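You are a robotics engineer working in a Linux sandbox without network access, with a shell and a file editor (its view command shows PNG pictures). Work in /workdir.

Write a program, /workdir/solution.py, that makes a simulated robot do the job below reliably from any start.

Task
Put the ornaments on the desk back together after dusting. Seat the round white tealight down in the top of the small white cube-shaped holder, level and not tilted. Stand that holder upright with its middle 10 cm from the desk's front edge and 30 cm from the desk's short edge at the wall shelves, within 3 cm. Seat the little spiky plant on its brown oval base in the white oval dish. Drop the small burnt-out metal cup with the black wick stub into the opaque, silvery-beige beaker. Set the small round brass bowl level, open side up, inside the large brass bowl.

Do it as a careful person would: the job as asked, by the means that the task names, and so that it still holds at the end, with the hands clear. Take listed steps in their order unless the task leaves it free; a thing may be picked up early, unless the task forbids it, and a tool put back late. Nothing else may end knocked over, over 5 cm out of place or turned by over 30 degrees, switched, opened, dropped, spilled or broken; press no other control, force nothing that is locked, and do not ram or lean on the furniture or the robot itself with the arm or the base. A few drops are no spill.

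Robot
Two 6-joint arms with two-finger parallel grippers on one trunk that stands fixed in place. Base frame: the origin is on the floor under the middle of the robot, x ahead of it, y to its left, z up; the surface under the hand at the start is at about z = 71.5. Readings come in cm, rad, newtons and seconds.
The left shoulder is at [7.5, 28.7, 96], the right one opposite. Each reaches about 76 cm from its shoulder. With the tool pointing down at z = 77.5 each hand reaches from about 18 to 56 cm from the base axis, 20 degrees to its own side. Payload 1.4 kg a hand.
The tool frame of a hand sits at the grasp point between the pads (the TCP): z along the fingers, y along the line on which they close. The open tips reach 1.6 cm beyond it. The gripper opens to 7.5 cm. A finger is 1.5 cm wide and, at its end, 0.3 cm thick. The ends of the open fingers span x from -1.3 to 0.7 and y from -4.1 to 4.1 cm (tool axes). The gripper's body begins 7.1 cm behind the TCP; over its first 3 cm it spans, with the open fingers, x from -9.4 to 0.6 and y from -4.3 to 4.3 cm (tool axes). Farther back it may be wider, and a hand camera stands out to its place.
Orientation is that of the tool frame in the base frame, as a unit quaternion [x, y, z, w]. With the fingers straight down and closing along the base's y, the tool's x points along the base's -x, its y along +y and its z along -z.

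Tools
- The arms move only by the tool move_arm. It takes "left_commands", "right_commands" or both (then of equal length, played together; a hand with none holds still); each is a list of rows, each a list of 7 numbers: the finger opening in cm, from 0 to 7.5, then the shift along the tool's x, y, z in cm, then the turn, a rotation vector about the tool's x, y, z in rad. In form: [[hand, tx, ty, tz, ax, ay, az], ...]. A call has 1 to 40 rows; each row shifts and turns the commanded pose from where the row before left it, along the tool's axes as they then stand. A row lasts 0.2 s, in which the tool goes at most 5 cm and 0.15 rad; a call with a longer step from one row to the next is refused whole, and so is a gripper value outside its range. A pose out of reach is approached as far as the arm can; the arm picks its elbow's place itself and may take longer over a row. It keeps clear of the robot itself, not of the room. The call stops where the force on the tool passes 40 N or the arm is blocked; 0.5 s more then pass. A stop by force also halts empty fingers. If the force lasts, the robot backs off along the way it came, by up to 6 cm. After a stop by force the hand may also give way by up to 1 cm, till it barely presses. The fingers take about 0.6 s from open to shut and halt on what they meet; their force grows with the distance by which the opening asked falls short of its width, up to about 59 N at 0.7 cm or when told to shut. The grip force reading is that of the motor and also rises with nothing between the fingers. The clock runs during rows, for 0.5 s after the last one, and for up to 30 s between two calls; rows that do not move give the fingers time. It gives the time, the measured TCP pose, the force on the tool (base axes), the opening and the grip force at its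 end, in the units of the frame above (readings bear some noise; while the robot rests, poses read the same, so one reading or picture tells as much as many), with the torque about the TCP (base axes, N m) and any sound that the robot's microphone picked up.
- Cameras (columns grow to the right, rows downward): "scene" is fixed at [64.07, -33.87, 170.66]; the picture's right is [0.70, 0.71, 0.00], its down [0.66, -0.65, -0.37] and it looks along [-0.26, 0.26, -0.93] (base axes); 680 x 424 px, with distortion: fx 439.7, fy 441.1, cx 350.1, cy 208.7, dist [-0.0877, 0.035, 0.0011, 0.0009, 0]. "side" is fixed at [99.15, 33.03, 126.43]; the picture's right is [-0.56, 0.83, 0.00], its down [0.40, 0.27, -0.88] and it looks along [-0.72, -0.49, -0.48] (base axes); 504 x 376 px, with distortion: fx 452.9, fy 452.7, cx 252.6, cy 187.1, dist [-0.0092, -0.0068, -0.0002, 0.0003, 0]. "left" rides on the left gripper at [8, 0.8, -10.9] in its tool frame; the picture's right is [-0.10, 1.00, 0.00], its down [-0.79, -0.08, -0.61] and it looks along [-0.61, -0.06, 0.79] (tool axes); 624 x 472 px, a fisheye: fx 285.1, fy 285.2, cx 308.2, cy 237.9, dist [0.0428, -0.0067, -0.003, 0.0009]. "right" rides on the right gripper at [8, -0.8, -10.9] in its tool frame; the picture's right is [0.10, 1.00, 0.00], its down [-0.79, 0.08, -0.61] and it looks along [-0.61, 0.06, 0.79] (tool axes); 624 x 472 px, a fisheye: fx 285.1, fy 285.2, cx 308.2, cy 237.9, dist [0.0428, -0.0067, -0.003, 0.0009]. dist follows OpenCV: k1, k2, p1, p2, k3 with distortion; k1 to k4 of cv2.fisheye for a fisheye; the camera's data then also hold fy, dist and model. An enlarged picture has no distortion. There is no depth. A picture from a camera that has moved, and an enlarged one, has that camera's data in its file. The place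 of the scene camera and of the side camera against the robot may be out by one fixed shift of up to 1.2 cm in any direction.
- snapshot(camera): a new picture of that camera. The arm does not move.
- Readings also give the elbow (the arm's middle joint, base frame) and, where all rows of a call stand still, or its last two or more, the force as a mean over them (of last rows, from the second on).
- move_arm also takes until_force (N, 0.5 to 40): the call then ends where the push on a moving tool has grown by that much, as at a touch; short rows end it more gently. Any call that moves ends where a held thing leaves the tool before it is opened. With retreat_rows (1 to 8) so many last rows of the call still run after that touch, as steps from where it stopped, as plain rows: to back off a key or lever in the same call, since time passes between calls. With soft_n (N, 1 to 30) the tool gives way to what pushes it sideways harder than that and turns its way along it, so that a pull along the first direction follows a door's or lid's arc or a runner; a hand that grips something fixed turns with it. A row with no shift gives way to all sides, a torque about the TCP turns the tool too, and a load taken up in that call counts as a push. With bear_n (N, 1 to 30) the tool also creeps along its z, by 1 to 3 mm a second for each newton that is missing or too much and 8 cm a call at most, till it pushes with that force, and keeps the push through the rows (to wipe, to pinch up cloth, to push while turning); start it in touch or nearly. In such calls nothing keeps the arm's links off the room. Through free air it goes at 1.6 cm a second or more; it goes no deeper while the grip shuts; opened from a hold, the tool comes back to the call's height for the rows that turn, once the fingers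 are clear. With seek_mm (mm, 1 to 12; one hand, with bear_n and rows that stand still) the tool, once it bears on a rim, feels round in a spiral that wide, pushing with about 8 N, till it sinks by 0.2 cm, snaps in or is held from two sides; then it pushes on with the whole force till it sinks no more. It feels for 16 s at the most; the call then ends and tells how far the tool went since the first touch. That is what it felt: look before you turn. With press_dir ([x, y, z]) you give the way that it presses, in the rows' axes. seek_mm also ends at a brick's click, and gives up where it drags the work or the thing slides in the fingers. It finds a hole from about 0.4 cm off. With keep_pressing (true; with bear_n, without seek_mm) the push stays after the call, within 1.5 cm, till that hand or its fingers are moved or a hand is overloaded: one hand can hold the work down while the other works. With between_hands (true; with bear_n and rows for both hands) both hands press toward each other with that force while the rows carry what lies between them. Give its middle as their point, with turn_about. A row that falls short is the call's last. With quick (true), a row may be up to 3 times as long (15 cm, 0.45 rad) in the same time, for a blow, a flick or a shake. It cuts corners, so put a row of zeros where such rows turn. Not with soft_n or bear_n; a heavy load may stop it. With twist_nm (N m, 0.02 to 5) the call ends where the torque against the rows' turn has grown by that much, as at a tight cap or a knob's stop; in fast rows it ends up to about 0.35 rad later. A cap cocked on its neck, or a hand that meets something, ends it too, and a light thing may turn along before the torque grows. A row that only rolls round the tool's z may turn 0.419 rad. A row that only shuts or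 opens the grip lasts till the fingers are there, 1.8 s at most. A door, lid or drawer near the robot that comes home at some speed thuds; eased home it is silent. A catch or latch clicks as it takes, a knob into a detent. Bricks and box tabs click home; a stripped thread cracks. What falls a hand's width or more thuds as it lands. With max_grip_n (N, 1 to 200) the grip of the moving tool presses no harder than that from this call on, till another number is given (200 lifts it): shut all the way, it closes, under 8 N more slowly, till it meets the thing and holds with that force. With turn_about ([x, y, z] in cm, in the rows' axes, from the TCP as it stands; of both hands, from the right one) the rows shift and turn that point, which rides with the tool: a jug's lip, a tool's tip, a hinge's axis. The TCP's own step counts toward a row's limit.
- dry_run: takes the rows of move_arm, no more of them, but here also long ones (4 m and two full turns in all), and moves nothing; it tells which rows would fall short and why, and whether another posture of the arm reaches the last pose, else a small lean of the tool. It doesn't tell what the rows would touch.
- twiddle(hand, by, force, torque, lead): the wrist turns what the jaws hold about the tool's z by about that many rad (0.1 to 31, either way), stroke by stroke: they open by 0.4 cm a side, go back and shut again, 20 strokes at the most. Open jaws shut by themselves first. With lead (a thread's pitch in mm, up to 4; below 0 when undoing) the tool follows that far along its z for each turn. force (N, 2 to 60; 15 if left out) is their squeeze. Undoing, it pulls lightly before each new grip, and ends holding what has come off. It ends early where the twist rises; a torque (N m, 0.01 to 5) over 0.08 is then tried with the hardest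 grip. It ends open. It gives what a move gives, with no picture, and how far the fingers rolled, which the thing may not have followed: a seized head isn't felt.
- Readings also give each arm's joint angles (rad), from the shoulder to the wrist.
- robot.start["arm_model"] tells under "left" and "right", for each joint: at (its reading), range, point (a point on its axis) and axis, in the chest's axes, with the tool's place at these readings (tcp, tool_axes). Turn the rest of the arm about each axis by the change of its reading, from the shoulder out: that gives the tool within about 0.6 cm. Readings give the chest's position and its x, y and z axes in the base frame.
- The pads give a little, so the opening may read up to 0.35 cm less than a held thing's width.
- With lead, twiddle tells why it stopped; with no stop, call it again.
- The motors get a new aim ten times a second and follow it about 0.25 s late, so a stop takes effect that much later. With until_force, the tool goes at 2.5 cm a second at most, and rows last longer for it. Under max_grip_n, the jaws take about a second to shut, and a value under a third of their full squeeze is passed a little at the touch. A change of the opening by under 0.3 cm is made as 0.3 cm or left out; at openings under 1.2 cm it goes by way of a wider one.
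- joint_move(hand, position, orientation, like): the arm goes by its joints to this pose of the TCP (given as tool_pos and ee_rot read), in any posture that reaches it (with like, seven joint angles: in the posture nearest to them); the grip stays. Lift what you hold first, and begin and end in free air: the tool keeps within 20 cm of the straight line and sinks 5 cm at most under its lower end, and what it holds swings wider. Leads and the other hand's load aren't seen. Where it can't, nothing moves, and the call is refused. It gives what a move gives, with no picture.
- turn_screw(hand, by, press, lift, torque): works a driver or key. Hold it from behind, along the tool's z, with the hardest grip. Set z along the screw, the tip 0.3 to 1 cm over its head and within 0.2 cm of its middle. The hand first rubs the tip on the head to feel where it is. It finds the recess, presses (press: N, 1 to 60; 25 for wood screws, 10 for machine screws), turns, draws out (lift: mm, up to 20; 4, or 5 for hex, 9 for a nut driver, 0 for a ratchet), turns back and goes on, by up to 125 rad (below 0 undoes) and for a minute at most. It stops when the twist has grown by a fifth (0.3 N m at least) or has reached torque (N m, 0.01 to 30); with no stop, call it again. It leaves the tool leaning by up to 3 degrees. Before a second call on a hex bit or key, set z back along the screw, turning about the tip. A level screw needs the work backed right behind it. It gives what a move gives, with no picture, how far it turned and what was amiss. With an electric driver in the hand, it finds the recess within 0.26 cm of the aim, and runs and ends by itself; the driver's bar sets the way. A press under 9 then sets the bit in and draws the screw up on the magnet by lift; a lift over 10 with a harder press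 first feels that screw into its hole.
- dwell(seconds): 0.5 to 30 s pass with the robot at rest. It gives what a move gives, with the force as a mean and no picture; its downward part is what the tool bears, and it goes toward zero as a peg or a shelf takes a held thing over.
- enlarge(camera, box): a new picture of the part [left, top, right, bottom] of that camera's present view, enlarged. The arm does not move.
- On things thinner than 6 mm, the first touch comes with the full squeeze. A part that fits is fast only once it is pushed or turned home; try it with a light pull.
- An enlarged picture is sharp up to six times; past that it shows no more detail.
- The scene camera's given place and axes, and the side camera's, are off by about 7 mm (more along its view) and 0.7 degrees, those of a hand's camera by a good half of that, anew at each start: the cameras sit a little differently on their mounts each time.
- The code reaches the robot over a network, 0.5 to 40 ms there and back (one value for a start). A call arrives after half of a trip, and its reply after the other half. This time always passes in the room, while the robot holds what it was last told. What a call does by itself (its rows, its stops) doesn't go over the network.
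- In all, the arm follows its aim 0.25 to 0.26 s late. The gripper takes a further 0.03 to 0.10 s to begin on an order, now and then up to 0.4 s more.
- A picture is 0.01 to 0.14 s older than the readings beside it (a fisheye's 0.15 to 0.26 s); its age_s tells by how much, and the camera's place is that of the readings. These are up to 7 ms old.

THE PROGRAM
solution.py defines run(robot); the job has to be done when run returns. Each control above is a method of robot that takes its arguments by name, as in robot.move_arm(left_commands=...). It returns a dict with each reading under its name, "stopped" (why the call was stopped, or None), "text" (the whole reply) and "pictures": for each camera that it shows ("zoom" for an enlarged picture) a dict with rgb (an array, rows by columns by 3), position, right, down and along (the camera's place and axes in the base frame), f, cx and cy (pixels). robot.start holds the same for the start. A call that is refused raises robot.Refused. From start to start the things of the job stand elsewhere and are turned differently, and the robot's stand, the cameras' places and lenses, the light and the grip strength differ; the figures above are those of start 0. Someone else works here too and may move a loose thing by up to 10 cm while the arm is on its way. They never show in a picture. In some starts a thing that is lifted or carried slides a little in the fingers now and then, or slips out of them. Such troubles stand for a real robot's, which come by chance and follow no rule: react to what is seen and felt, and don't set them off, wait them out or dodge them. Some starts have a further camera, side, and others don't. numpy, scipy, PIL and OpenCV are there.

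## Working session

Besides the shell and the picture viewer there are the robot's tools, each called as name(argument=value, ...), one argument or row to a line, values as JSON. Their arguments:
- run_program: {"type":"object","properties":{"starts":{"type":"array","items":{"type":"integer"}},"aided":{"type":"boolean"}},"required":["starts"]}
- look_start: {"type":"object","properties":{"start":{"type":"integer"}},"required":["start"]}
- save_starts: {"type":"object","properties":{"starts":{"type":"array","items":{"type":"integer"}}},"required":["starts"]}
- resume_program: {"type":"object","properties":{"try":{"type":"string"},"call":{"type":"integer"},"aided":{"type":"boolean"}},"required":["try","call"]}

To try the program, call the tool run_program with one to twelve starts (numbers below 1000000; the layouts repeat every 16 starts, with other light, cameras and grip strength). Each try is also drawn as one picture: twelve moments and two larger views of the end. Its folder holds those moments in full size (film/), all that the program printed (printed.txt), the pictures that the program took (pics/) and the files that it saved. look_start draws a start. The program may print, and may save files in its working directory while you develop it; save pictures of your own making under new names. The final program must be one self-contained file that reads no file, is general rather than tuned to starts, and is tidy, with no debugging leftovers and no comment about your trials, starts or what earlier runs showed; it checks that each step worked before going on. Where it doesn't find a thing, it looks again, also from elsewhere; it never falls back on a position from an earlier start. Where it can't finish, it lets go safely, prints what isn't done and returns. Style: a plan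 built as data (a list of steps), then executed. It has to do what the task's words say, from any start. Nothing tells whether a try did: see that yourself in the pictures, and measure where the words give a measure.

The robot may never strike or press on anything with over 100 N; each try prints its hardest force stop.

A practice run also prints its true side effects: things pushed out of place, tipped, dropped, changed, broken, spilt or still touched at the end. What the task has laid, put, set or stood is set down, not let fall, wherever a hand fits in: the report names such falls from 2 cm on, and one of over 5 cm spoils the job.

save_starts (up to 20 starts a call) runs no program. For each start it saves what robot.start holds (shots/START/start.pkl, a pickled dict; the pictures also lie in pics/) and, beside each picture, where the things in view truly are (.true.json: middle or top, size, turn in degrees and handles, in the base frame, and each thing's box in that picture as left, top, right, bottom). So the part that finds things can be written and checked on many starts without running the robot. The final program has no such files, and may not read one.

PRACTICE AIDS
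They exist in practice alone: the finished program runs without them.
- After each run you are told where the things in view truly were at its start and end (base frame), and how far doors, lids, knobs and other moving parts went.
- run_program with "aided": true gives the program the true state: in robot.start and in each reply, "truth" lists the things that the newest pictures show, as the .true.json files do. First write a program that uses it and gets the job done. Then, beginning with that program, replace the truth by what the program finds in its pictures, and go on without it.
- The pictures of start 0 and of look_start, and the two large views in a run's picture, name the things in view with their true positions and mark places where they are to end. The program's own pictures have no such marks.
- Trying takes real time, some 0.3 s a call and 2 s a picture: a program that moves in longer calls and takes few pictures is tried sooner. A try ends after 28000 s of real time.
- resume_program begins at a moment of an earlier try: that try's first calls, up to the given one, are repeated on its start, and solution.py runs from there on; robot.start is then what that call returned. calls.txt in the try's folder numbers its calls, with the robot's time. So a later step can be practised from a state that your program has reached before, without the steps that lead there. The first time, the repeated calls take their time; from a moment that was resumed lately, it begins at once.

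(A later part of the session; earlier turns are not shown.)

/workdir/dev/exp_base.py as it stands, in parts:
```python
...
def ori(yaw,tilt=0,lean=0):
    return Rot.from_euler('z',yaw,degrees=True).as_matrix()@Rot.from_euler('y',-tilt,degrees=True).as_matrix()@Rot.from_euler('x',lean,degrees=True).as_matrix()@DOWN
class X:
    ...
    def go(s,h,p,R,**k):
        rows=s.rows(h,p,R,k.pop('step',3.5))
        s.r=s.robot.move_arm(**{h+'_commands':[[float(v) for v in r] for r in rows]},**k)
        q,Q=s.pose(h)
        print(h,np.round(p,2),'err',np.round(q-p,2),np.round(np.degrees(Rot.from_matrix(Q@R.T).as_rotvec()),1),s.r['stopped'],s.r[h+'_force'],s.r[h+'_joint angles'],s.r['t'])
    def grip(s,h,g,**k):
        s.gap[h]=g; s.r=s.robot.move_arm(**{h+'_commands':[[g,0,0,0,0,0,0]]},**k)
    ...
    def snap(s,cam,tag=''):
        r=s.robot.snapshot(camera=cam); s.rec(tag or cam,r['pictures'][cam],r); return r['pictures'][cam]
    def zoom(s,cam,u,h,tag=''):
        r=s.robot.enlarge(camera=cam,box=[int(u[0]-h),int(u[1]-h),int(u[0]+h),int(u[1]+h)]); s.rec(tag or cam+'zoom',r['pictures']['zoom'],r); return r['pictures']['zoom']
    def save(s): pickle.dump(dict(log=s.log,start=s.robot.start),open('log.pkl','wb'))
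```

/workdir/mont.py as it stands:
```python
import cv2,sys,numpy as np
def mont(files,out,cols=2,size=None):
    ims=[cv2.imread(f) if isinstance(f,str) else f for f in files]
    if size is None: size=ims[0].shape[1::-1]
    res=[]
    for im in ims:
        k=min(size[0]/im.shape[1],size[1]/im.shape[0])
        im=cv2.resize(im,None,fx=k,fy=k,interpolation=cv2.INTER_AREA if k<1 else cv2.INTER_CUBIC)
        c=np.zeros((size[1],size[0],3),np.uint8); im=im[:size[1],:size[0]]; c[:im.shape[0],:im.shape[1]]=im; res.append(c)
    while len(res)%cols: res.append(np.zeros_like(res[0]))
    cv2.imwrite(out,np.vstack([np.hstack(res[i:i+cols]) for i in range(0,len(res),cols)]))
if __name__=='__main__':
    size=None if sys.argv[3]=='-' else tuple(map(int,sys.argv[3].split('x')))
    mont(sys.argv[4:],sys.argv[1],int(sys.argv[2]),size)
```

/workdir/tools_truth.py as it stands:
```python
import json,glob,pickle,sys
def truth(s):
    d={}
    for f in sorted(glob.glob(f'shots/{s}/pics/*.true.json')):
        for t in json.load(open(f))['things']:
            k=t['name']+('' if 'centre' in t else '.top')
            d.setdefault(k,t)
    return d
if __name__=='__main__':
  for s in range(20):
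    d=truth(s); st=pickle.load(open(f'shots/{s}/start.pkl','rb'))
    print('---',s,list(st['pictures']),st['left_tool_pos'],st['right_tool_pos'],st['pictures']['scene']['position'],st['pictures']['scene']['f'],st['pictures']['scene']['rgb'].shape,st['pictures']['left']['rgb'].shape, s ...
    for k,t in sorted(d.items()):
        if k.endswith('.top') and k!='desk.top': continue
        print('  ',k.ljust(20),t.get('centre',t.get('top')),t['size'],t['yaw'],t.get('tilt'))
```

```bash
cd /workdir; ls runs/003_start0; grep asked runs/003_start0/printed.txt; head -21 runs/003_start0/printed.txt | cut -c1-110; P=runs/003_start0/pics; python3 mont.py pics/a.png 4 400x400 $P/*_zoom.png; ls $P | grep left.png | head -30 | tr '\n' ' '
```

```text
calls.txt
film
film.png
log.pkl
pics
printed.txt
solution.py
   asked [0.3, 0, 0] got [ 0.27 -0.04  0.08]
   asked [0.3, 0, 0] got [ 0.24 -0.02 -0.03]
   asked [-0.3, 0, 0] got [0.01 0.   0.  ]
   asked [-0.3, 0, 0] got [-0.37  0.06 -0.24]
   asked [-0.3, 0, 0] got [-0.33  0.01  0.1 ]
   asked [-0.3, 0, 0] got [-0.36 -0.04 -0.07]
   asked [0, 0.3, 0] got [-0.06  0.29 -0.05]
   asked [0, 0.3, 0] got [0.01 0.27 0.08]
   asked [0, 0.3, 0] got [-0.03  0.32  0.  ]
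   asked [0, -0.3, 0] got [-0.02 -0.16  0.03]
   asked [0, -0.3, 0] got [-0.01 -0.17 -0.01]
   asked [0, -0.3, 0] got [-0.04 -0.43 -0.01]
   asked [0, 0, 0.3] got [-0.08  0.01  0.08]
   asked [0, 0, 0.3] got [ 0.13 -0.04  0.35]
   asked [0, 0, 0.3] got [-0.01  0.01  0.25]
   asked [0, 0, -0.3] got [ 0.05  0.   -0.02]
   asked [0, 0, -0.3] got [ 0.19 -0.02 -0.09]
   asked [0, 0, -0.3] got [-0.07  0.02 -0.26]
   asked [0, 0, 0] got [-0.01  0.    0.  ]
   asked [0, 0, 0] got [0. 0. 0.]
   asked [0, 0, 0] got [0. 0. 0.]
   asked [0, 0, -0.3] got [ 0.01 -0.02 -0.25]
   asked [0, 0, -0.3] got [-0.04  0.   -0.3 ]
right [ 18 -52 102] err [-0.16  0.22 -0.24] [0.1 0.2 0.2] None [-0.7, 5.8, -5.0] [-1.068, 0.087, 0.0, 1.587, 1
left [45. 10. 92.] err [-0.2  -0.22  0.37] [-0.4 -0.4  0.1] None [-11.3, 5.7, -2.8] [0.538, 0.859, 0.0, 0.826,
left [45. 10. 92.] err [-0.04 -0.15 -0.09] [0.1 0.1 0.1] None [-8.1, 3.5, -2.8] [0.536, 0.881, 0.0, 0.805, 1.4
left [45. 10. 92.] err [ 0.18  0.05 -0.01] [ 0.   0.1 -0.6] None [0.6, 1.0, -0.2] [0.464, 0.962, 0.0, 0.653, 1
left [45. 10. 92.] err [-0.18  0.14 -0.89] [ 0.3  0.9 -0.2] None [7.9, -3.6, 0.6] [0.4, 0.846, 0.0, 0.901, 1.4
left [45. 10. 92.] err [0.16 0.26 0.15] [0.3 0.2 0.7] None [1.6, -1.1, 0.0] [0.524, 0.517, 0.0, 1.403, 0.956, 
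left [45. 10. 92.] err [0.09 0.04 0.1 ] [-0.  -0.2  0.2] None [2.9, -1.1, 0.2] [0.529, 0.511, 0.0, 1.414, 0.94
left [45. 10. 92.] err [0.11 0.01 0.1 ] [-0.1 -0.1 -0. ] None [3.9, -1.7, 0.7] [0.529, 0.511, 0.0, 1.415, 0.93
left [45. 10. 92.] err [-0.39 -0.32  0.43] [ 1.5 -5.4  0. ] None [-7.9, 2.9, -1.5] [0.389, 0.901, 0.0, 0.764, 
left [ 30  10 100] err [ 0.52  0.29 -0.18] [-0.3  0.6  0.2] None [6.5, -3.5, 2.5] [0.593, 0.311, 0.0, 1.396, 1
left [40 10 95] err [-0.55  0.05  0.43] [ 0.3  0.  -0.2] None [-9.9, 4.6, -3.2] [0.487, 0.639, 0.0, 1.082, 1.4
left [48 10 92] err [-0.29 -0.37  0.02] [-0.3  0.2 -0. ] None [-12.2, 5.0, -3.2] [0.438, 0.833, 0.0, 0.873, 1.
left [52  2 90] err [ 0.48  0.49 -0.01] [ 0.2 -0.5  0.7] None [-3.2, 1.7, 0.4] [0.538, 0.89, 0.0, 0.883, 0.929
left [40  0 90] err [-0.01 -0.1  -0.96] [ 0.4  1.1 -0.9] None [7.0, -5.9, -0.2] [0.735, 0.527, 0.0, 1.524, 0.6
left [35  0 90] err [0.14 0.24 0.74] [-0.5 -1.3 -0.1] None [-0.5, 2.5, 0.2] [0.775, 0.759, 0.0, 1.065, 1.299, 
left [35  0 90] err [-0.04 -0.02 -0.75] [0.9 1.1 1. ] None [3.9, -4.3, 0.0] [0.869, 0.771, 0.0, 1.107, 1.285, 
left [35  0 90] err [-0.3  -0.29  0.11] [-0.6  0.3 -1.3] None [5.9, -5.9, 1.3] [0.71, 0.649, 0.0, 1.278, 1.213
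left [35 25 95] err [ 0.08  0.3  -0.1 ] [ 0.1 -0.8  0.4] None [6.9, -1.0, 1.3] [0.077, 0.213, 0.0, 1.709, 1.20
left [35 25 95] err [-0.05 -0.23  0.22] [-0.2  0.2 -0.6] None [2.6, -0.3, 0.8] [0.026, 0.079, 0.0, 1.857, 1.21
left [35 25 95] err [-0.03  0.13 -0.03] [-0.3  0.2  1.3] None [-3.1, 0.6, -1.9] [0.305, 0.134, 0.0, 1.803, 1.2
left [35 25 95] err [-0.15 -0.01  0.03] [-0.1 -0.5 -1.1] None [-1.9, -1.0, 0.4] [0.152, 0.241, 0.0, 1.67, 1.22
000_left.png 006_left.png 010_left.png 015_left.png 019_left.png 024_left.png 028_left.png 032_left.png 037_left.png 040_left.png 043_left.png 045_left.png 047_left.png 049_left.png 052_left.png 054_left.png 057_left.png 059_left.png 061_left.png 064_left.png 066_left.png 
```

View /workdir/pics/a.png

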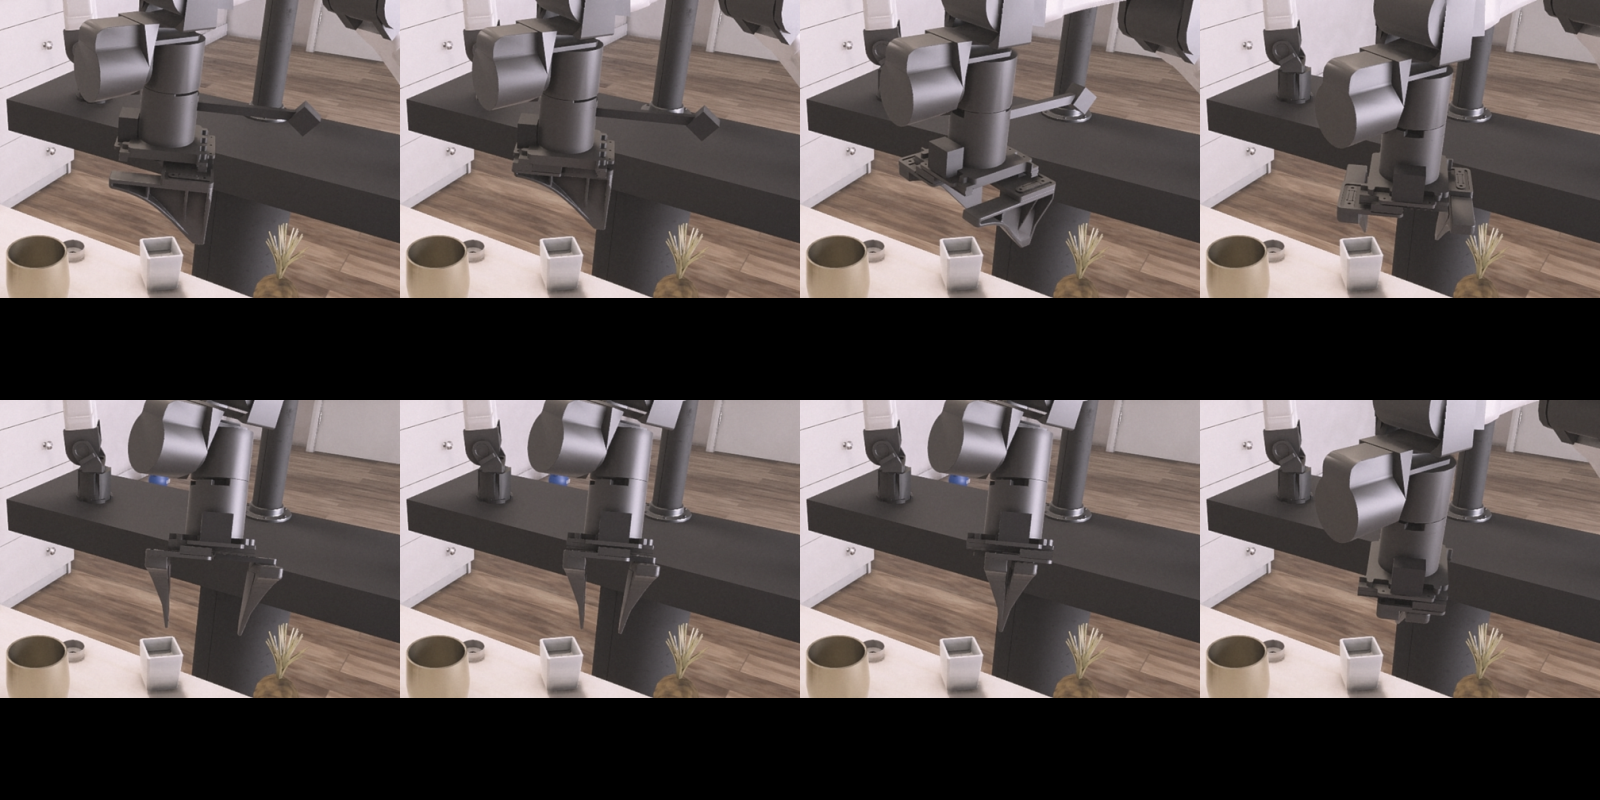

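```bash
cd /workdir; python3 - <<'E'
import pickle,numpy as np,cv2
from mont import mont
L=pickle.load(open('runs/003_start0/log.pkl','rb'))['log']
print([(i,l['tag'],l['pic']['rgb'].shape) for i,l in enumerate(L)][:4],len(L))
mont([L[i]['pic']['rgb'][...,::-1] for i in (1,11,13,19,20,34)],'pics/a.png',3,(520,394))
mont([L[i]['pic']['rgb'][40:330,110:430,::-1].copy() for i in (0,8)],'pics/b.png',2,(750,680))
E
```

```text
[(0, 'gripside', (376, 504, 3)), (1, 'left', (472, 624, 3)), (2, 'gripside', (376, 504, 3)), (3, 'left', (472, 624, 3))] 41
```

View /workdir/pics/a.png

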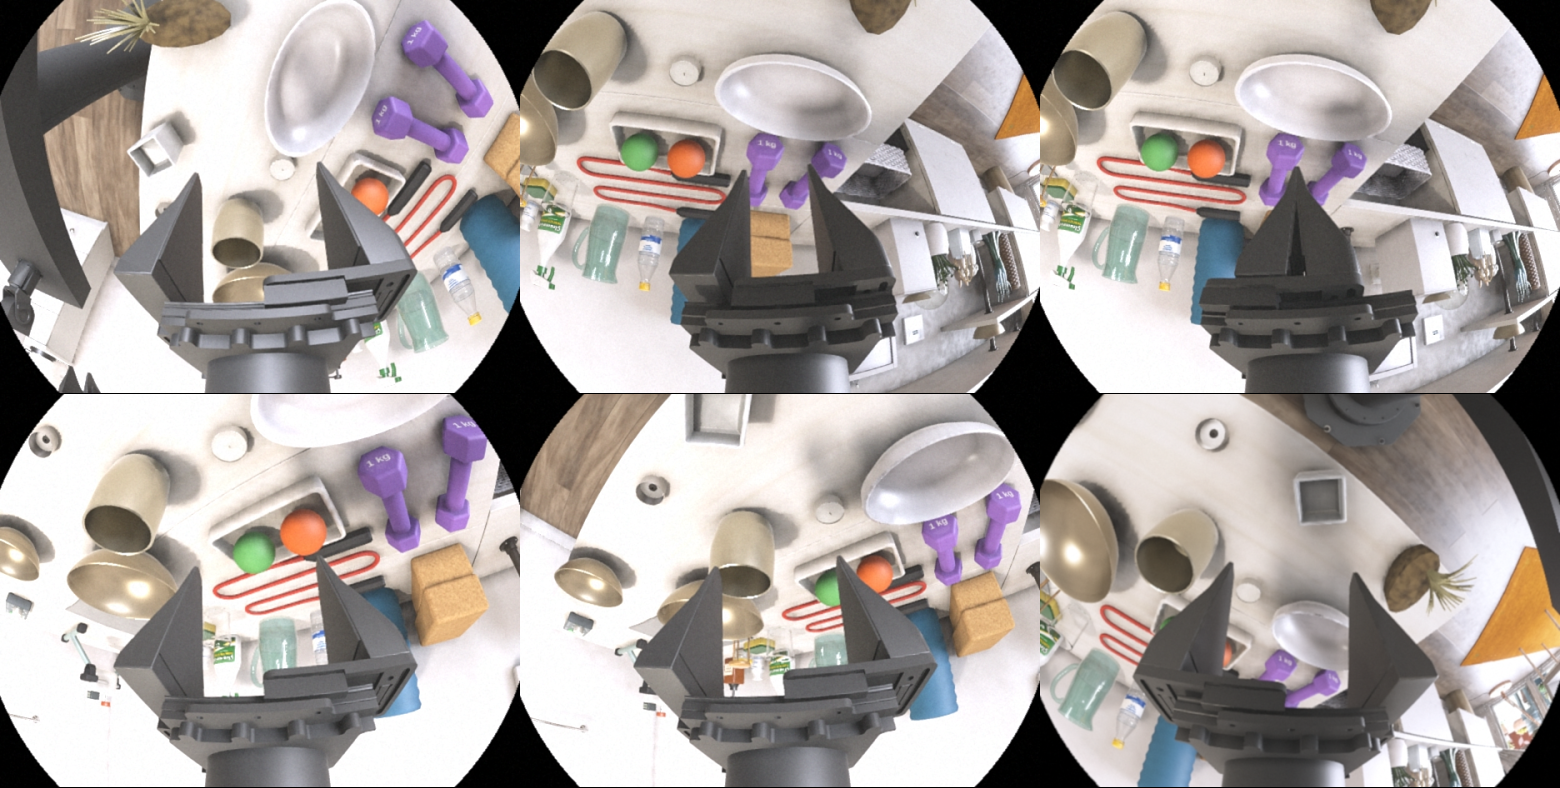

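View /workdir/pics/b.png

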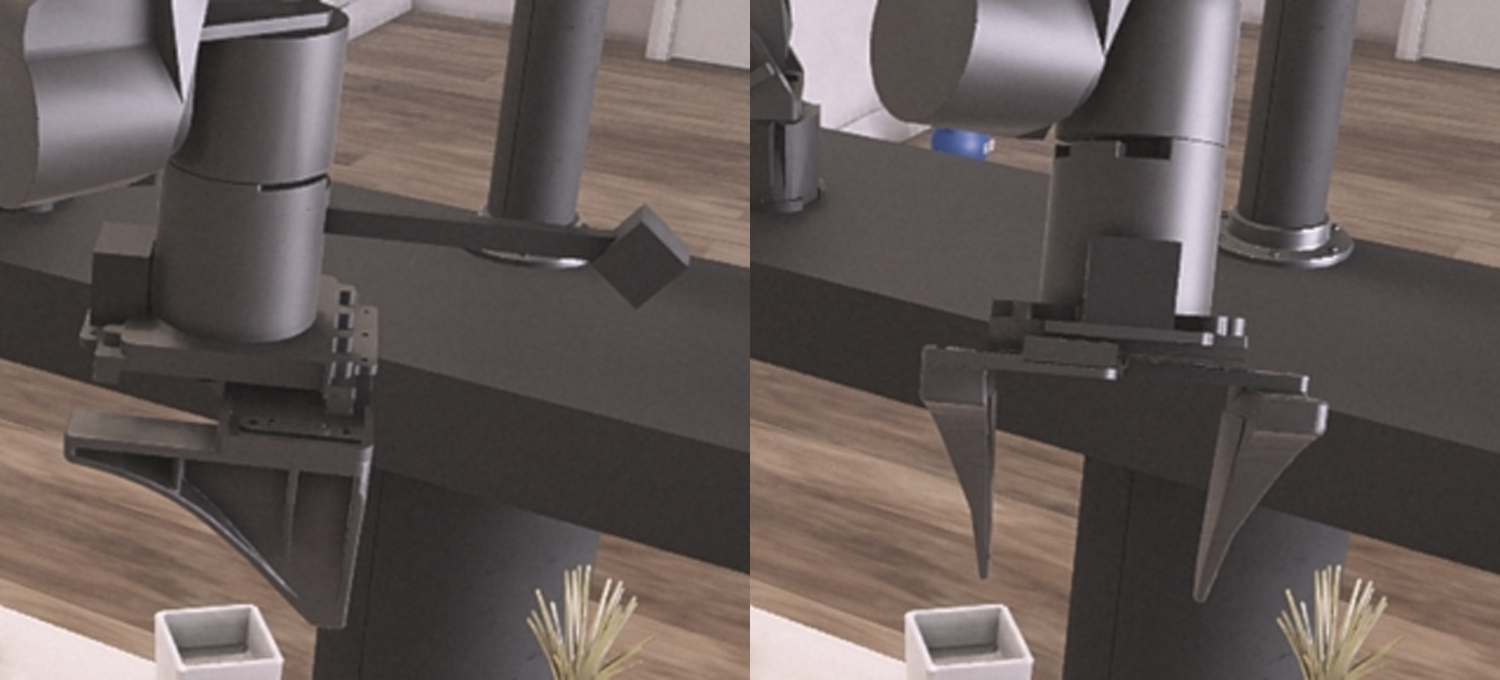

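```bash
cd /workdir; cat > dev/v0.py <<'E'
import numpy as np, cv2, json
from scipy.spatial.transform import Rotation as Rot
def rot(v): return Rot.from_rotvec(v).as_matrix()
def unit(v): return v/np.linalg.norm(v,axis=-1,keepdims=True)
def sample(img,uv):
    uv=np.asarray(uv,np.float32); sh=uv.shape[:-1]; f=uv.reshape(-1,2); n=len(f); pad=(-n)%1024
    f=np.vstack([f,np.zeros((pad,2),np.float32)]).reshape(-1,1024,2)
    o=cv2.remap(img,f,None,cv2.INTER_LINEAR,borderMode=cv2.BORDER_CONSTANT)
    return o.reshape(n+pad,-1)[:n].reshape(*sh,*img.shape[2:])
class Pic:
    def __init__(s,d):
        s.rgb=d['rgb']; s.pos=np.array(d['position'],float)
        s.R=Rot.from_matrix(np.array([d['right'],d['down'],d['along']]).T).as_matrix()
        s.f=np.array([d['f'],d.get('fy',d['f'])]); s.c=np.array([d['cx'],d['cy']]); s.dist=d.get('dist'); s.fish=d.get('model')=='fisheye'
        im=cv2.GaussianBlur(s.rgb.astype(np.float32),(0,0),0.8)
        s.gx=cv2.Sobel(im,-1,1,0)/8; s.gy=cv2.Sobel(im,-1,0,1)/8
    def project(s,P):
        q=(np.asarray(P,float)-s.pos)@s.R
        if s.fish:
            r=np.hypot(q[...,0],q[...,1])+1e-9; t=np.minimum(np.arctan2(r,q[...,2]),1.6)
            xy=q[...,:2]*(t*np.polyval([*s.dist[::-1],1],t*t)/r)[...,None]
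        else:
            xy=q[...,:2]/np.maximum(q[...,2:],1e-3)
            if s.dist is not None:
                k1,k2,p1,p2,k3=s.dist; x,y=xy[...,0],xy[...,1]; r=x*x+y*y; k=1+r*(k1+r*(k2+r*k3))
                xy=np.stack([x*k+2*p1*x*y+p2*(r+2*x*x),y*k+p1*(r+2*y*y)+2*p2*x*y],-1)
        return xy*s.f+s.c
    def rays(s,uv):
        uv=np.asarray(uv,float); K=np.array([[s.f[0],0,s.c[0]],[0,s.f[1],s.c[1]],[0,0,1]]); p=uv.reshape(-1,1,2)
        xy=cv2.fisheye.undistortPoints(p,K,np.array(s.dist)) if s.fish else cv2.undistortPoints(p,K,None if s.dist is None else np.array(s.dist))
        return (unit(np.c_[xy.reshape(-1,2),np.ones(len(p))])@s.R.T).reshape(*uv.shape[:-1],3)
def load(path):
    d=json.load(open(path+'.json')); d['rgb']=cv2.imread(path+'.png')[...,::-1].copy(); return Pic(d)
def ortho(p,c,half,z,k=40,yaw=0):
    g=(np.arange(int(2*half*k))-half*k)/k; X,Y=np.meshgrid(g,g)
    P=np.stack([X,Y,0*X],-1)@rot([0,0,yaw]).T+[c[0],c[1],z]
    return sample(p.rgb,p.project(P))
E
cat > dev/t1.py <<'E'
import sys; sys.path[:0]=['/workdir','/workdir/dev']
from v0 import *; from mont import mont
P='runs/002_start0/pics/'
ims=[]
def show(i,c,half,z,yaw):
    p=load(P+f'{i:03d}_zoom'); k=250/half
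    im=ortho(p,c,half,z,k,np.radians(yaw))[...,::-1].copy()
    for t in np.arange(-int(half),half):
        q=int(250+t*k); cv2.line(im,(q,0),(q,8),(0,0,255)); cv2.line(im,(0,q),(8,q),(0,0,255))
    ims.append(im)
show(1,[51.4,.8],5,73.0,0); show(2,[33.1,-.3],5,77.5,-137); show(3,[33.7,16.9],10,75,-164)
show(10,[33.1,-.3],5,77.5,-137);show(7,[50,15],12,77,-90); show(5,[48,-10.8],7,81,0)
mont(ims,'pics/a.png',3)
E
python3 dev/t1.py
```

```text
(no output)
```

View /workdir/pics/a.png

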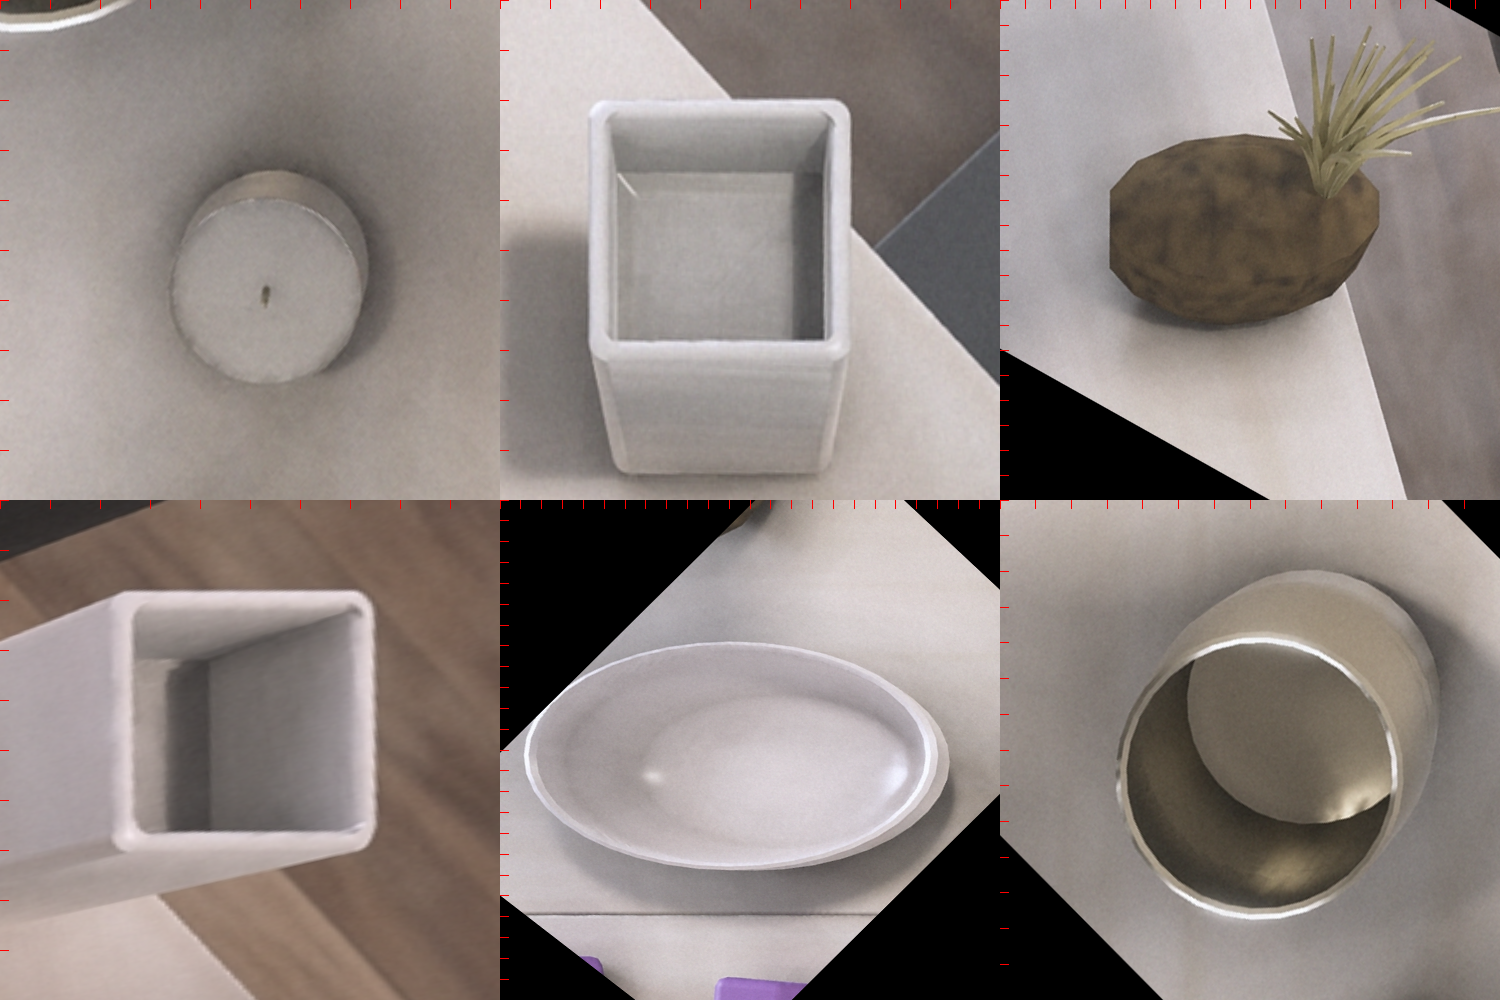

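```bash
cd /workdir; cat > dev/v1.py <<'E'
from v0 import *
DESK=71.5
def ring(a,b,z,power,n=48):
    t=(np.arange(n)+.5)*2*np.pi/n; c,s=np.cos(t),np.sin(t); k=(abs(c)**power+abs(s)**power)**(-1/power)
    return np.c_[a*c*k,b*s*k,np.full(n,z)]
class Shape:
    def __init__(s,wall,rims,power=2,n=48):
        s.wall=np.array(wall,float); s.rims=rims; s.power=power; s.n=n
    def outline(s,eye):
        Ps,Ts=[],[]
        for a,b,z,kind in s.rims:
            P=ring(a,b,z,s.power,s.n); T=unit(np.roll(P,-1,0)-np.roll(P,1,0))
            if kind=='foot':
                ok=(np.cross(T,[0,0,1])*unit(eye-P)).sum(1)>.15; P,T=P[ok],T[ok]
            Ps.append(P);Ts.append(T)
        return np.vstack(Ps),np.vstack(Ts)
SH={'tealight':Shape([(1.9,1.9,0),(1.9,1.9,1.5)],[(1.9,1.9,1.5,'top'),(1.9,1.9,0,'foot')],n=24),
'spent tealight':Shape([(1.9,1.9,0),(1.9,1.9,1.5)],[(1.88,1.88,1.5,'top'),(1.88,1.88,0,'foot')],n=24),
'tealight holder':Shape([],[(2.6,2.6,5.9,'top'),(2.25,2.25,5.95,'top'),(2.22,2.22,0,'foot')],14,32),
'candle glass':Shape([],[(4,4,9.5,'top'),(3.7,3.7,9.5,'top')]),
'oval dish':Shape([],[(9.85,5.3,5.4,'top'),(9.45,5.05,5.5,'top')]),
'small metal bowl':Shape([],[(7.5,7.5,5.3,'top')]),
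'large metal bowl':Shape([],[(10.5,10.5,7.5,'top')]),}
def world_curves(things,eye,corner):
    Ps,Ts=[],[]
    for n,(x,y,yaw) in things.items():
        R=rot([0,0,yaw]); o=np.array([x,y,DESK]); P,T=SH[n].outline((eye-o)@R); Ps.append(P@R.T+o); Ts.append(T@R.T)
    t=np.arange(0,90,1.)[:,None]; c=np.array([*corner,DESK])
    Ps+=[c+t*[0,-1,0],c+t[:40]*[1,0,0]]; Ts+=[0*t+[0,1,0],0*t[:40]+[1,0,0]]
    return np.vstack(Ps),np.vstack(Ts)
def normals(p,P,T):
    uv=p.project(P); d=unit(p.project(P+.01*T)-uv); return uv,np.c_[-d[:,1],d[:,0]]
def peaks(p,uv,n,reach):
    s=np.arange(-reach-1,reach+1.01); q=uv[:,None]+s[:,None]*n[:,None]
    gx,gy=sample(p.gx,q),sample(p.gy,q); nx,ny=n[:,0,None,None],n[:,1,None,None]
    g=np.sqrt(((gx*nx+gy*ny)**2).mean(-1)); t=np.sqrt(((gy*nx-gx*ny)**2).mean(-1))
    a,b,c=g[:,:-2],g[:,1:-1],g[:,2:]; top=(b>a)&(b>=c)
    off=s[1:-1]+np.where(top,.5*(a-c)/np.minimum(a-2*b+c,-1e-6),0)
    e=np.maximum(b-1.5*t[:,1:-1],0); return off,top*e*e/(e*e+9)
def field(p):
    xx,yy,xy=(p.gx**2).mean(-1),(p.gy**2).mean(-1),(p.gx*p.gy).mean(-1)
    F=np.dstack([xx-yy,2*xy]); e=xx+yy
    return F/(cv2.dilate(e,np.ones((3,3)))+9)[...,None]
def free(p,uv):
    u,v=uv[...,0],uv[...,1]
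    return (u>3)&(v>3)&(u<620)&(v<468)&(np.hypot(u-308,v-238)<305)&~((v>200+np.maximum(0,abs(u-308)-90)*1.0)&(abs(u-308)<190)&((abs(u-308)>60)|(v>320)))
def register(p,things,corner,search=True,reaches=(10,8,6,5,4,3,3,2,2)):
    if search:
        P,T=world_curves(things,p.pos,corner); F=cv2.GaussianBlur(field(p),(0,0),2.5); best=(-1e9,);R0=p.R
        uv,n=normals(p,P,T); ok=free(p,uv); P,uv,n=P[ok],uv[ok],n[ok]; w=np.c_[n[:,0]**2-n[:,1]**2,2*n[:,0]*n[:,1]]
        J=[]
        for e in np.eye(3):
            p.R=R0@rot(e*.01); J.append((p.project(P)-uv)/.01)
        g=np.radians(np.arange(-8,8.1,1)); W=np.stack(np.meshgrid(g,g,g[::2]),-1).reshape(-1,3)
        sc=(sample(F,uv+np.einsum('ki,inj->knj',W,np.array(J)))*w).sum((1,2)); p.R=R0@rot(W[sc.argmax()])
    for reach in reaches:
        P,T=world_curves(things,p.pos,corner); uv,n=normals(p,P,T); ok=free(p,uv); P,uv,n=P[ok],uv[ok],n[ok]
        G=np.stack([((p.project(P+.01*e)-uv)*n).sum(1)/.01 for e in np.eye(3)],1)
        J=np.c_[-G,-np.cross(P-p.pos,G)]
        off,e=peaks(p,uv,n,reach); x=np.zeros(6)
        for _ in range(5):
            w=e*np.exp(-.5*((off-(J@x)[:,None])/(reach/2.5))**2); W=w.sum(1); r=(w*off).sum(1)/(W+1e-9); W=W/(W+.2)
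            x=np.linalg.solve(J.T@(J*W[:,None])+np.diag([5]*3+[1000]*3),J.T@(W*r))
        p.pos=p.pos+x[:3]; p.R=rot(x[3:])@p.R
    return uv,W
E
cat > dev/t2.py <<'E'
import sys; sys.path[:0]=['/workdir','/workdir/dev']
from v1 import *; from mont import mont; import pickle
from tools_truth import truth
np.set_printoptions(precision=2,suppress=True,linewidth=200)
D=pickle.load(open('runs/003_start0/log.pkl','rb')); tr=truth(0)
things={k:(*tr[k]['centre'][:2],np.radians(tr[k]['yaw'])) for k in SH}
ims=[]
for l in D['log']:
    h=l['tag']
    if h not in('left','right'): continue
    p=Pic(l['pic']); p0,R0=p.pos.copy(),p.R.copy(); uv,W=register(p,things,(29,35))
    tcp=np.array(l['read'][h+'_tool_pos']); Rt=Rot.from_quat(l['read'][h+'_ee_rot']).as_matrix(); E=p.R@R0.T; w=Rot.from_matrix(E).as_rotvec()
    print(h,tcp.round(),np.array(l['read'][h+'_joint angles'])[[0,1,3,4,5,6]],'dtcp',p.pos+E@(tcp-p0)-tcp,'rot base',np.degrees(w),'tool',np.degrees(w@Rt),W.mean().round(2))
    im=p.rgb[...,::-1].copy()
    for u,w in zip(uv,W): cv2.circle(im,tuple(int(v) for v in u.round()),1,(0,255,0) if w>.5 else (0,0,255),-1)
    ims.append(im)
mont([ims[i] for i in (0,8,11,13,22,26)],'pics/a.png',3,(520,394))
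E
python3 dev/t2.py
```

```text
left [45. 10. 92.] [ 0.54  0.86  0.83  1.45  1.57 -0.63] dtcp [-0.03  0.2   0.12] rot base [-1.36  1.32  0.52] tool [ 1.75 -0.73 -0.54] 0.57
left [45. 10. 92.] [ 0.53  0.88  0.81  1.46  1.57 -0.63] dtcp [0.1  0.11 0.08] rot base [-0.95  1.79  0.64] tool [ 2.02 -0.17 -0.63] 0.46
left [45. 10. 92.] [0.46 0.96 0.65 1.53 1.57 0.07] dtcp [-0.01  0.04  0.33] rot base [-1.04  1.06  0.55] tool [ 1.37  0.58 -0.55] 0.61
left [45. 10. 91.] [0.4  0.85 0.9  1.41 1.57 0.8 ] dtcp [-0.01  0.12  0.38] rot base [-1.23  1.09  0.52] tool [ 0.72  1.49 -0.5 ] 0.61
left [45. 10. 92.] [0.52 0.52 1.4  0.96 1.92 0.89] dtcp [-0.39  0.37  0.28] rot base [-1.36  1.7   0.58] tool [ 0.27  2.11 -0.76] 0.58
left [45. 10. 92.] [0.53 0.51 1.41 0.94 1.92 0.88] dtcp [-0.28  0.33  0.24] rot base [-1.16  0.97  0.08] tool [ 0.59  1.34 -0.36] 0.61
left [45. 10. 92.] [0.53 0.51 1.42 0.94 1.92 0.88] dtcp [-0.36  0.31  0.26] rot base [-1.24  1.62  0.66] tool [ 0.17  1.97 -0.82] 0.6
left [45. 10. 92.] [0.39 0.9  0.76 1.52 1.51 0.79] dtcp [0.16 0.11 0.43] rot base [-1.25  0.95  0.6 ] tool [ 0.82  1.36 -0.55] 0.59
left [ 31.  10. 100.] [0.59 0.31 1.4  1.44 1.56 0.59] dtcp [0.03 0.05 0.39] rot base [-1.04  1.1   0.96] tool [ 1.04  1.1  -0.95] 0.57
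left [39. 10. 95.] [0.49 0.64 1.08 1.42 1.57 0.48] dtcp [-0.2   0.08  0.35] rot base [-1.1   1.14  0.69] tool [ 1.11  1.14 -0.68] 0.65
left [48. 10. 92.] [0.44 0.83 0.87 1.28 1.64 0.43] dtcp [-0.63  0.14  0.35] rot base [-1.07  1.43  0.76] tool [ 0.92  1.42 -0.94] 0.57
left [52.  2. 90.] [0.54 0.89 0.88 0.93 1.59 0.02] dtcp [-0.24  0.71  0.17] rot base [-0.62  1.29  0.96] tool [ 0.65  0.82 -1.37] 0.6
left [40. -0. 89.] [0.73 0.53 1.52 0.68 1.65 0.18] dtcp [0.18 0.49 0.19] rot base [-0.51  1.94  0.18] tool [ 1.24  1.41 -0.75] 0.63
left [35.  0. 91.] [0.78 0.76 1.06 1.3  1.58 0.25] dtcp [0.11 0.29 0.03] rot base [-0.66  0.84  1.  ] tool [ 0.97  0.39 -1.02] 0.64
left [35. -0. 89.] [ 0.87  0.77  1.11  1.28  1.57 -0.69] dtcp [-0.16  0.38 -0.07] rot base [-0.5   1.08  1.4 ] tool [ 1.12 -0.51 -1.37] 0.63
left [35. -0. 90.] [0.71 0.65 1.28 1.21 1.56 1.21] dtcp [-0.13  0.2   0.13] rot base [-0.61  0.88 -0.09] tool [0.11 1.06 0.08] 0.66
left [35. 25. 95.] [0.08 0.21 1.71 1.21 1.57 0.61] dtcp [ 0.32 -0.01  0.46] rot base [-1.57  0.88  0.61] tool [ 0.9   1.56 -0.63] 0.67
left [35. 25. 95.] [0.03 0.08 1.86 1.21 1.57 1.59] dtcp [ 0.35 -0.09  0.56] rot base [-1.48  0.99  0.75] tool [-0.97  1.5  -0.75] 0.69
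left [35. 25. 95.] [ 0.3   0.13  1.8   1.21  1.56 -1.24] dtcp [ 0.14 -0.01  0.28] rot base [-1.33  1.24  1.79] tool [ 1.26 -1.31 -1.79] 0.65
left [35. 25. 95.] [0.15 0.24 1.67 1.22 1.57 0.13] dtcp [0.01 0.09 0.31] rot base [-1.89  0.36  0.23] tool [ 1.9   0.32 -0.24] 0.64
right [ 30. -20. 100.] [0.33 0.11 1.62 1.41 1.56 0.34] dtcp [-0.21 -0.24 -0.2 ] rot base [-0.83  1.16  1.13] tool [ 0.83  1.17 -1.12] 0.59
right [ 40. -20.  95.] [0.26 0.48 1.34 1.32 1.57 0.26] dtcp [-0.29 -0.1   0.01] rot base [-0.69  2.36  1.62] tool [ 0.7   2.35 -1.63] 0.61
right [ 48. -25.  92.] [0.12 0.62 1.22 1.13 1.59 0.12] dtcp [-0.18  0.16 -0.21] rot base [-0.17  3.56  1.82] tool [-0.16  3.56 -1.82] 0.54
right [52. -2. 92.] [0.55 0.9  0.78 1.02 1.58 0.02] dtcp [-0.16 -0.8  -0.64] rot base [-2.2   1.77  0.81] tool [ 0.58  2.63 -1.18] 0.59
right [40. -0. 89.] [0.74 0.52 1.54 0.68 1.66 0.19] dtcp [ 0.34 -1.08 -0.78] rot base [-2.86  1.7   1.39] tool [ 0.91  2.91 -1.92] 0.56
right [35. -0. 91.] [0.77 0.76 1.06 1.3  1.58 0.25] dtcp [ 0.36 -0.92 -0.36] rot base [-2.19  0.73  1.37] tool [ 1.51  1.72 -1.41] 0.59
right [35.  0. 89.] [ 0.87  0.77  1.1   1.28  1.57 -0.69] dtcp [ 0.42 -1.22 -0.31] rot base [-3.15  1.74  0.79] tool [-1.68  3.18 -0.77] 0.62
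right [35.  0. 90.] [0.71 0.65 1.27 1.22 1.56 1.21] dtcp [ 0.08 -0.54 -0.49] rot base [-2.5   1.12  2.3 ] tool [ 2.74 -0.2  -2.29] 0.61
right [ 35. -30.  92.] [-0.07  0.24  1.8   1.1   1.57  0.46] dtcp [-0.    0.51 -0.22] rot base [0.1  1.7  1.55] tool [ 0.79  1.5  -1.55] 0.64
right [ 35. -30.  92.] [ 0.15  0.1   1.95  1.08  1.57 -1.42] dtcp [-0.19 -0.48 -0.07] rot base [-0.83  2.65  0.56] tool [-2.65  0.84 -0.55] 0.66
right [ 35. -30.  92.] [-0.15  0.11  1.95  1.08  1.57  1.4 ] dtcp [ 0.31  0.3  -0.23] rot base [0.38 2.53 2.26] tool [ 2.53  0.43 -2.25] 0.68
right [ 35. -30.  92.] [-0.01  0.25  1.78  1.11  1.57  0.01] dtcp [-0.07  0.14 -0.15] rot base [0.07 2.27 0.91] tool [-0.02  2.27 -0.91] 0.61
```

View /workdir/pics/a.png

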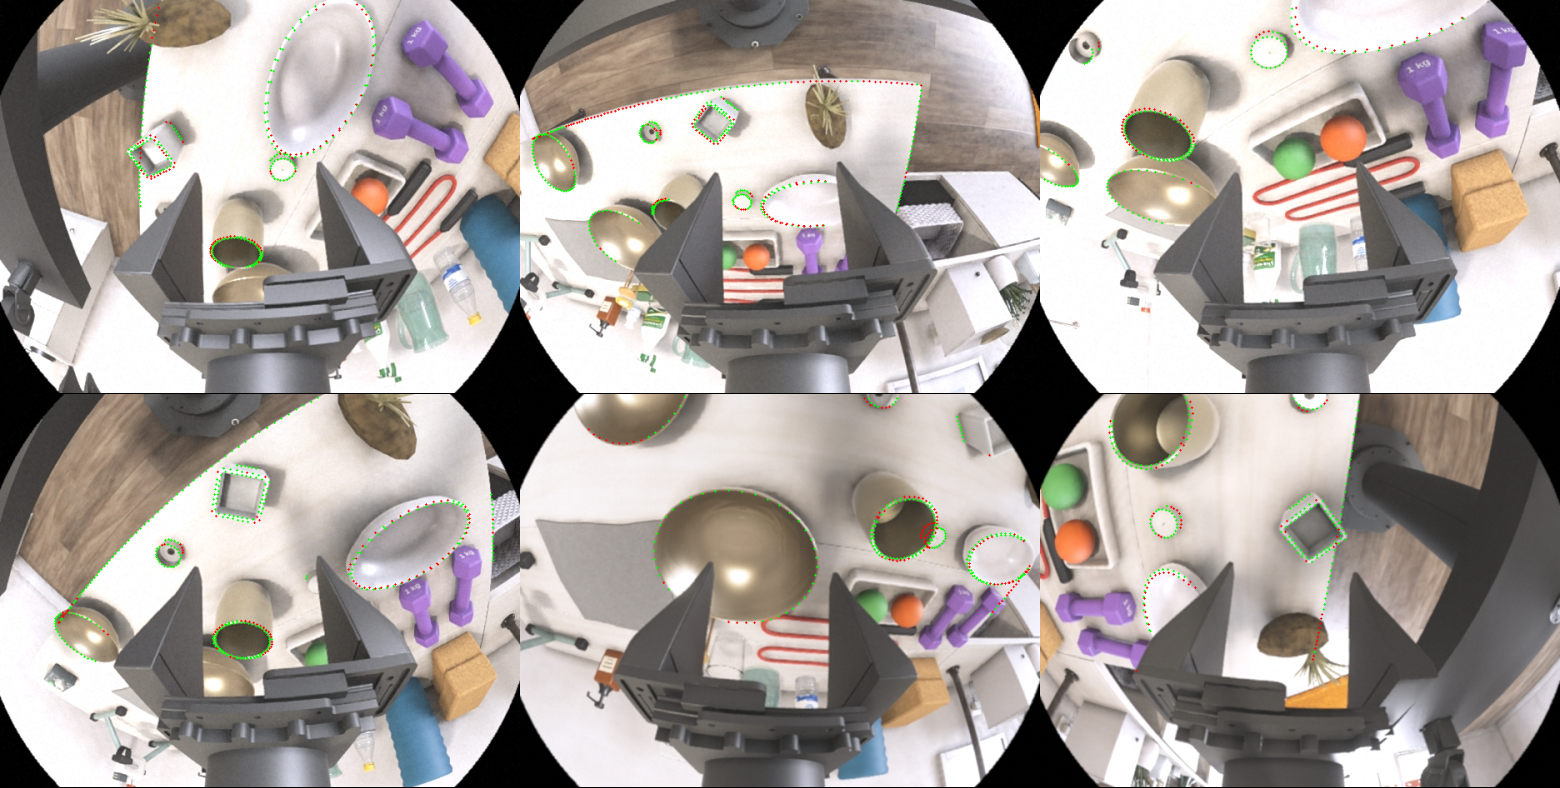

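```bash
cd /workdir; cat dev/exp_base.py - > solution.py <<'E'
def run(robot):
    x=X(robot)
    def view(h,cam,yaw,tilt,tgt,half=90):
        R=ori(yaw,tilt); p=np.array(cam)-R@[8,0,-10.9]
        x.go(h,p+[0,0,max(0,95-p[2])],R); x.go(h,p,R,until_force=25)
        c=x.snap(h)
        d=np.array(tgt)-c['position']; q=np.array([d@c['right'],d@c['down'],d@c['along']]); r=np.hypot(*q[:2]); t=np.arctan2(r,q[2])
        u=np.array([c['cx'],c['cy']])+c['f']*t*q[:2]/r
        x.zoom(h,np.clip(u,[half,half],[624-half,472-half]),half)
        x.go(h,p+[0,0,max(0,95-p[2])],R)
    x.go('right',[22,-52,102],ori(-60)); x.go('left',[30,30,100],ori(-45,30))
    view('left',[33,42,80],-90,70,[33.7,16.9,76])
    view('left',[14,16,84],0,55,[33.7,16.9,76])
    view('left',[34,17,100],0,0,[33.7,16.9,76])
    view('left',[36,30,92],-60,30,[50,15,75],130)
    x.go('left',[22,52,102],ori(60))
    x.go('right',[30,-50,100],ori(45,30))
    view('right',[33,-66,81],90,70,[35.4,-41.9,75],130)
    x.go('right',[36,-40,100],ori(0,30))
    view('right',[34,-26,86],0,50,[58,-29,75],150)
    x.go('right',[36,-20,100],ori(30,0))
    view('right',[26,-6,92],40,0,[33.1,-.3,76],70)
    x.grip('right',7.5); x.zoom('right',[308,240],110,'fingers')
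    x.grip('right',3.8); x.zoom('right',[308,240],110,'fingers')
    x.grip('right',0); x.zoom('right',[308,240],110,'fingers')
    x.save()
E
```

```text
(no output)
```

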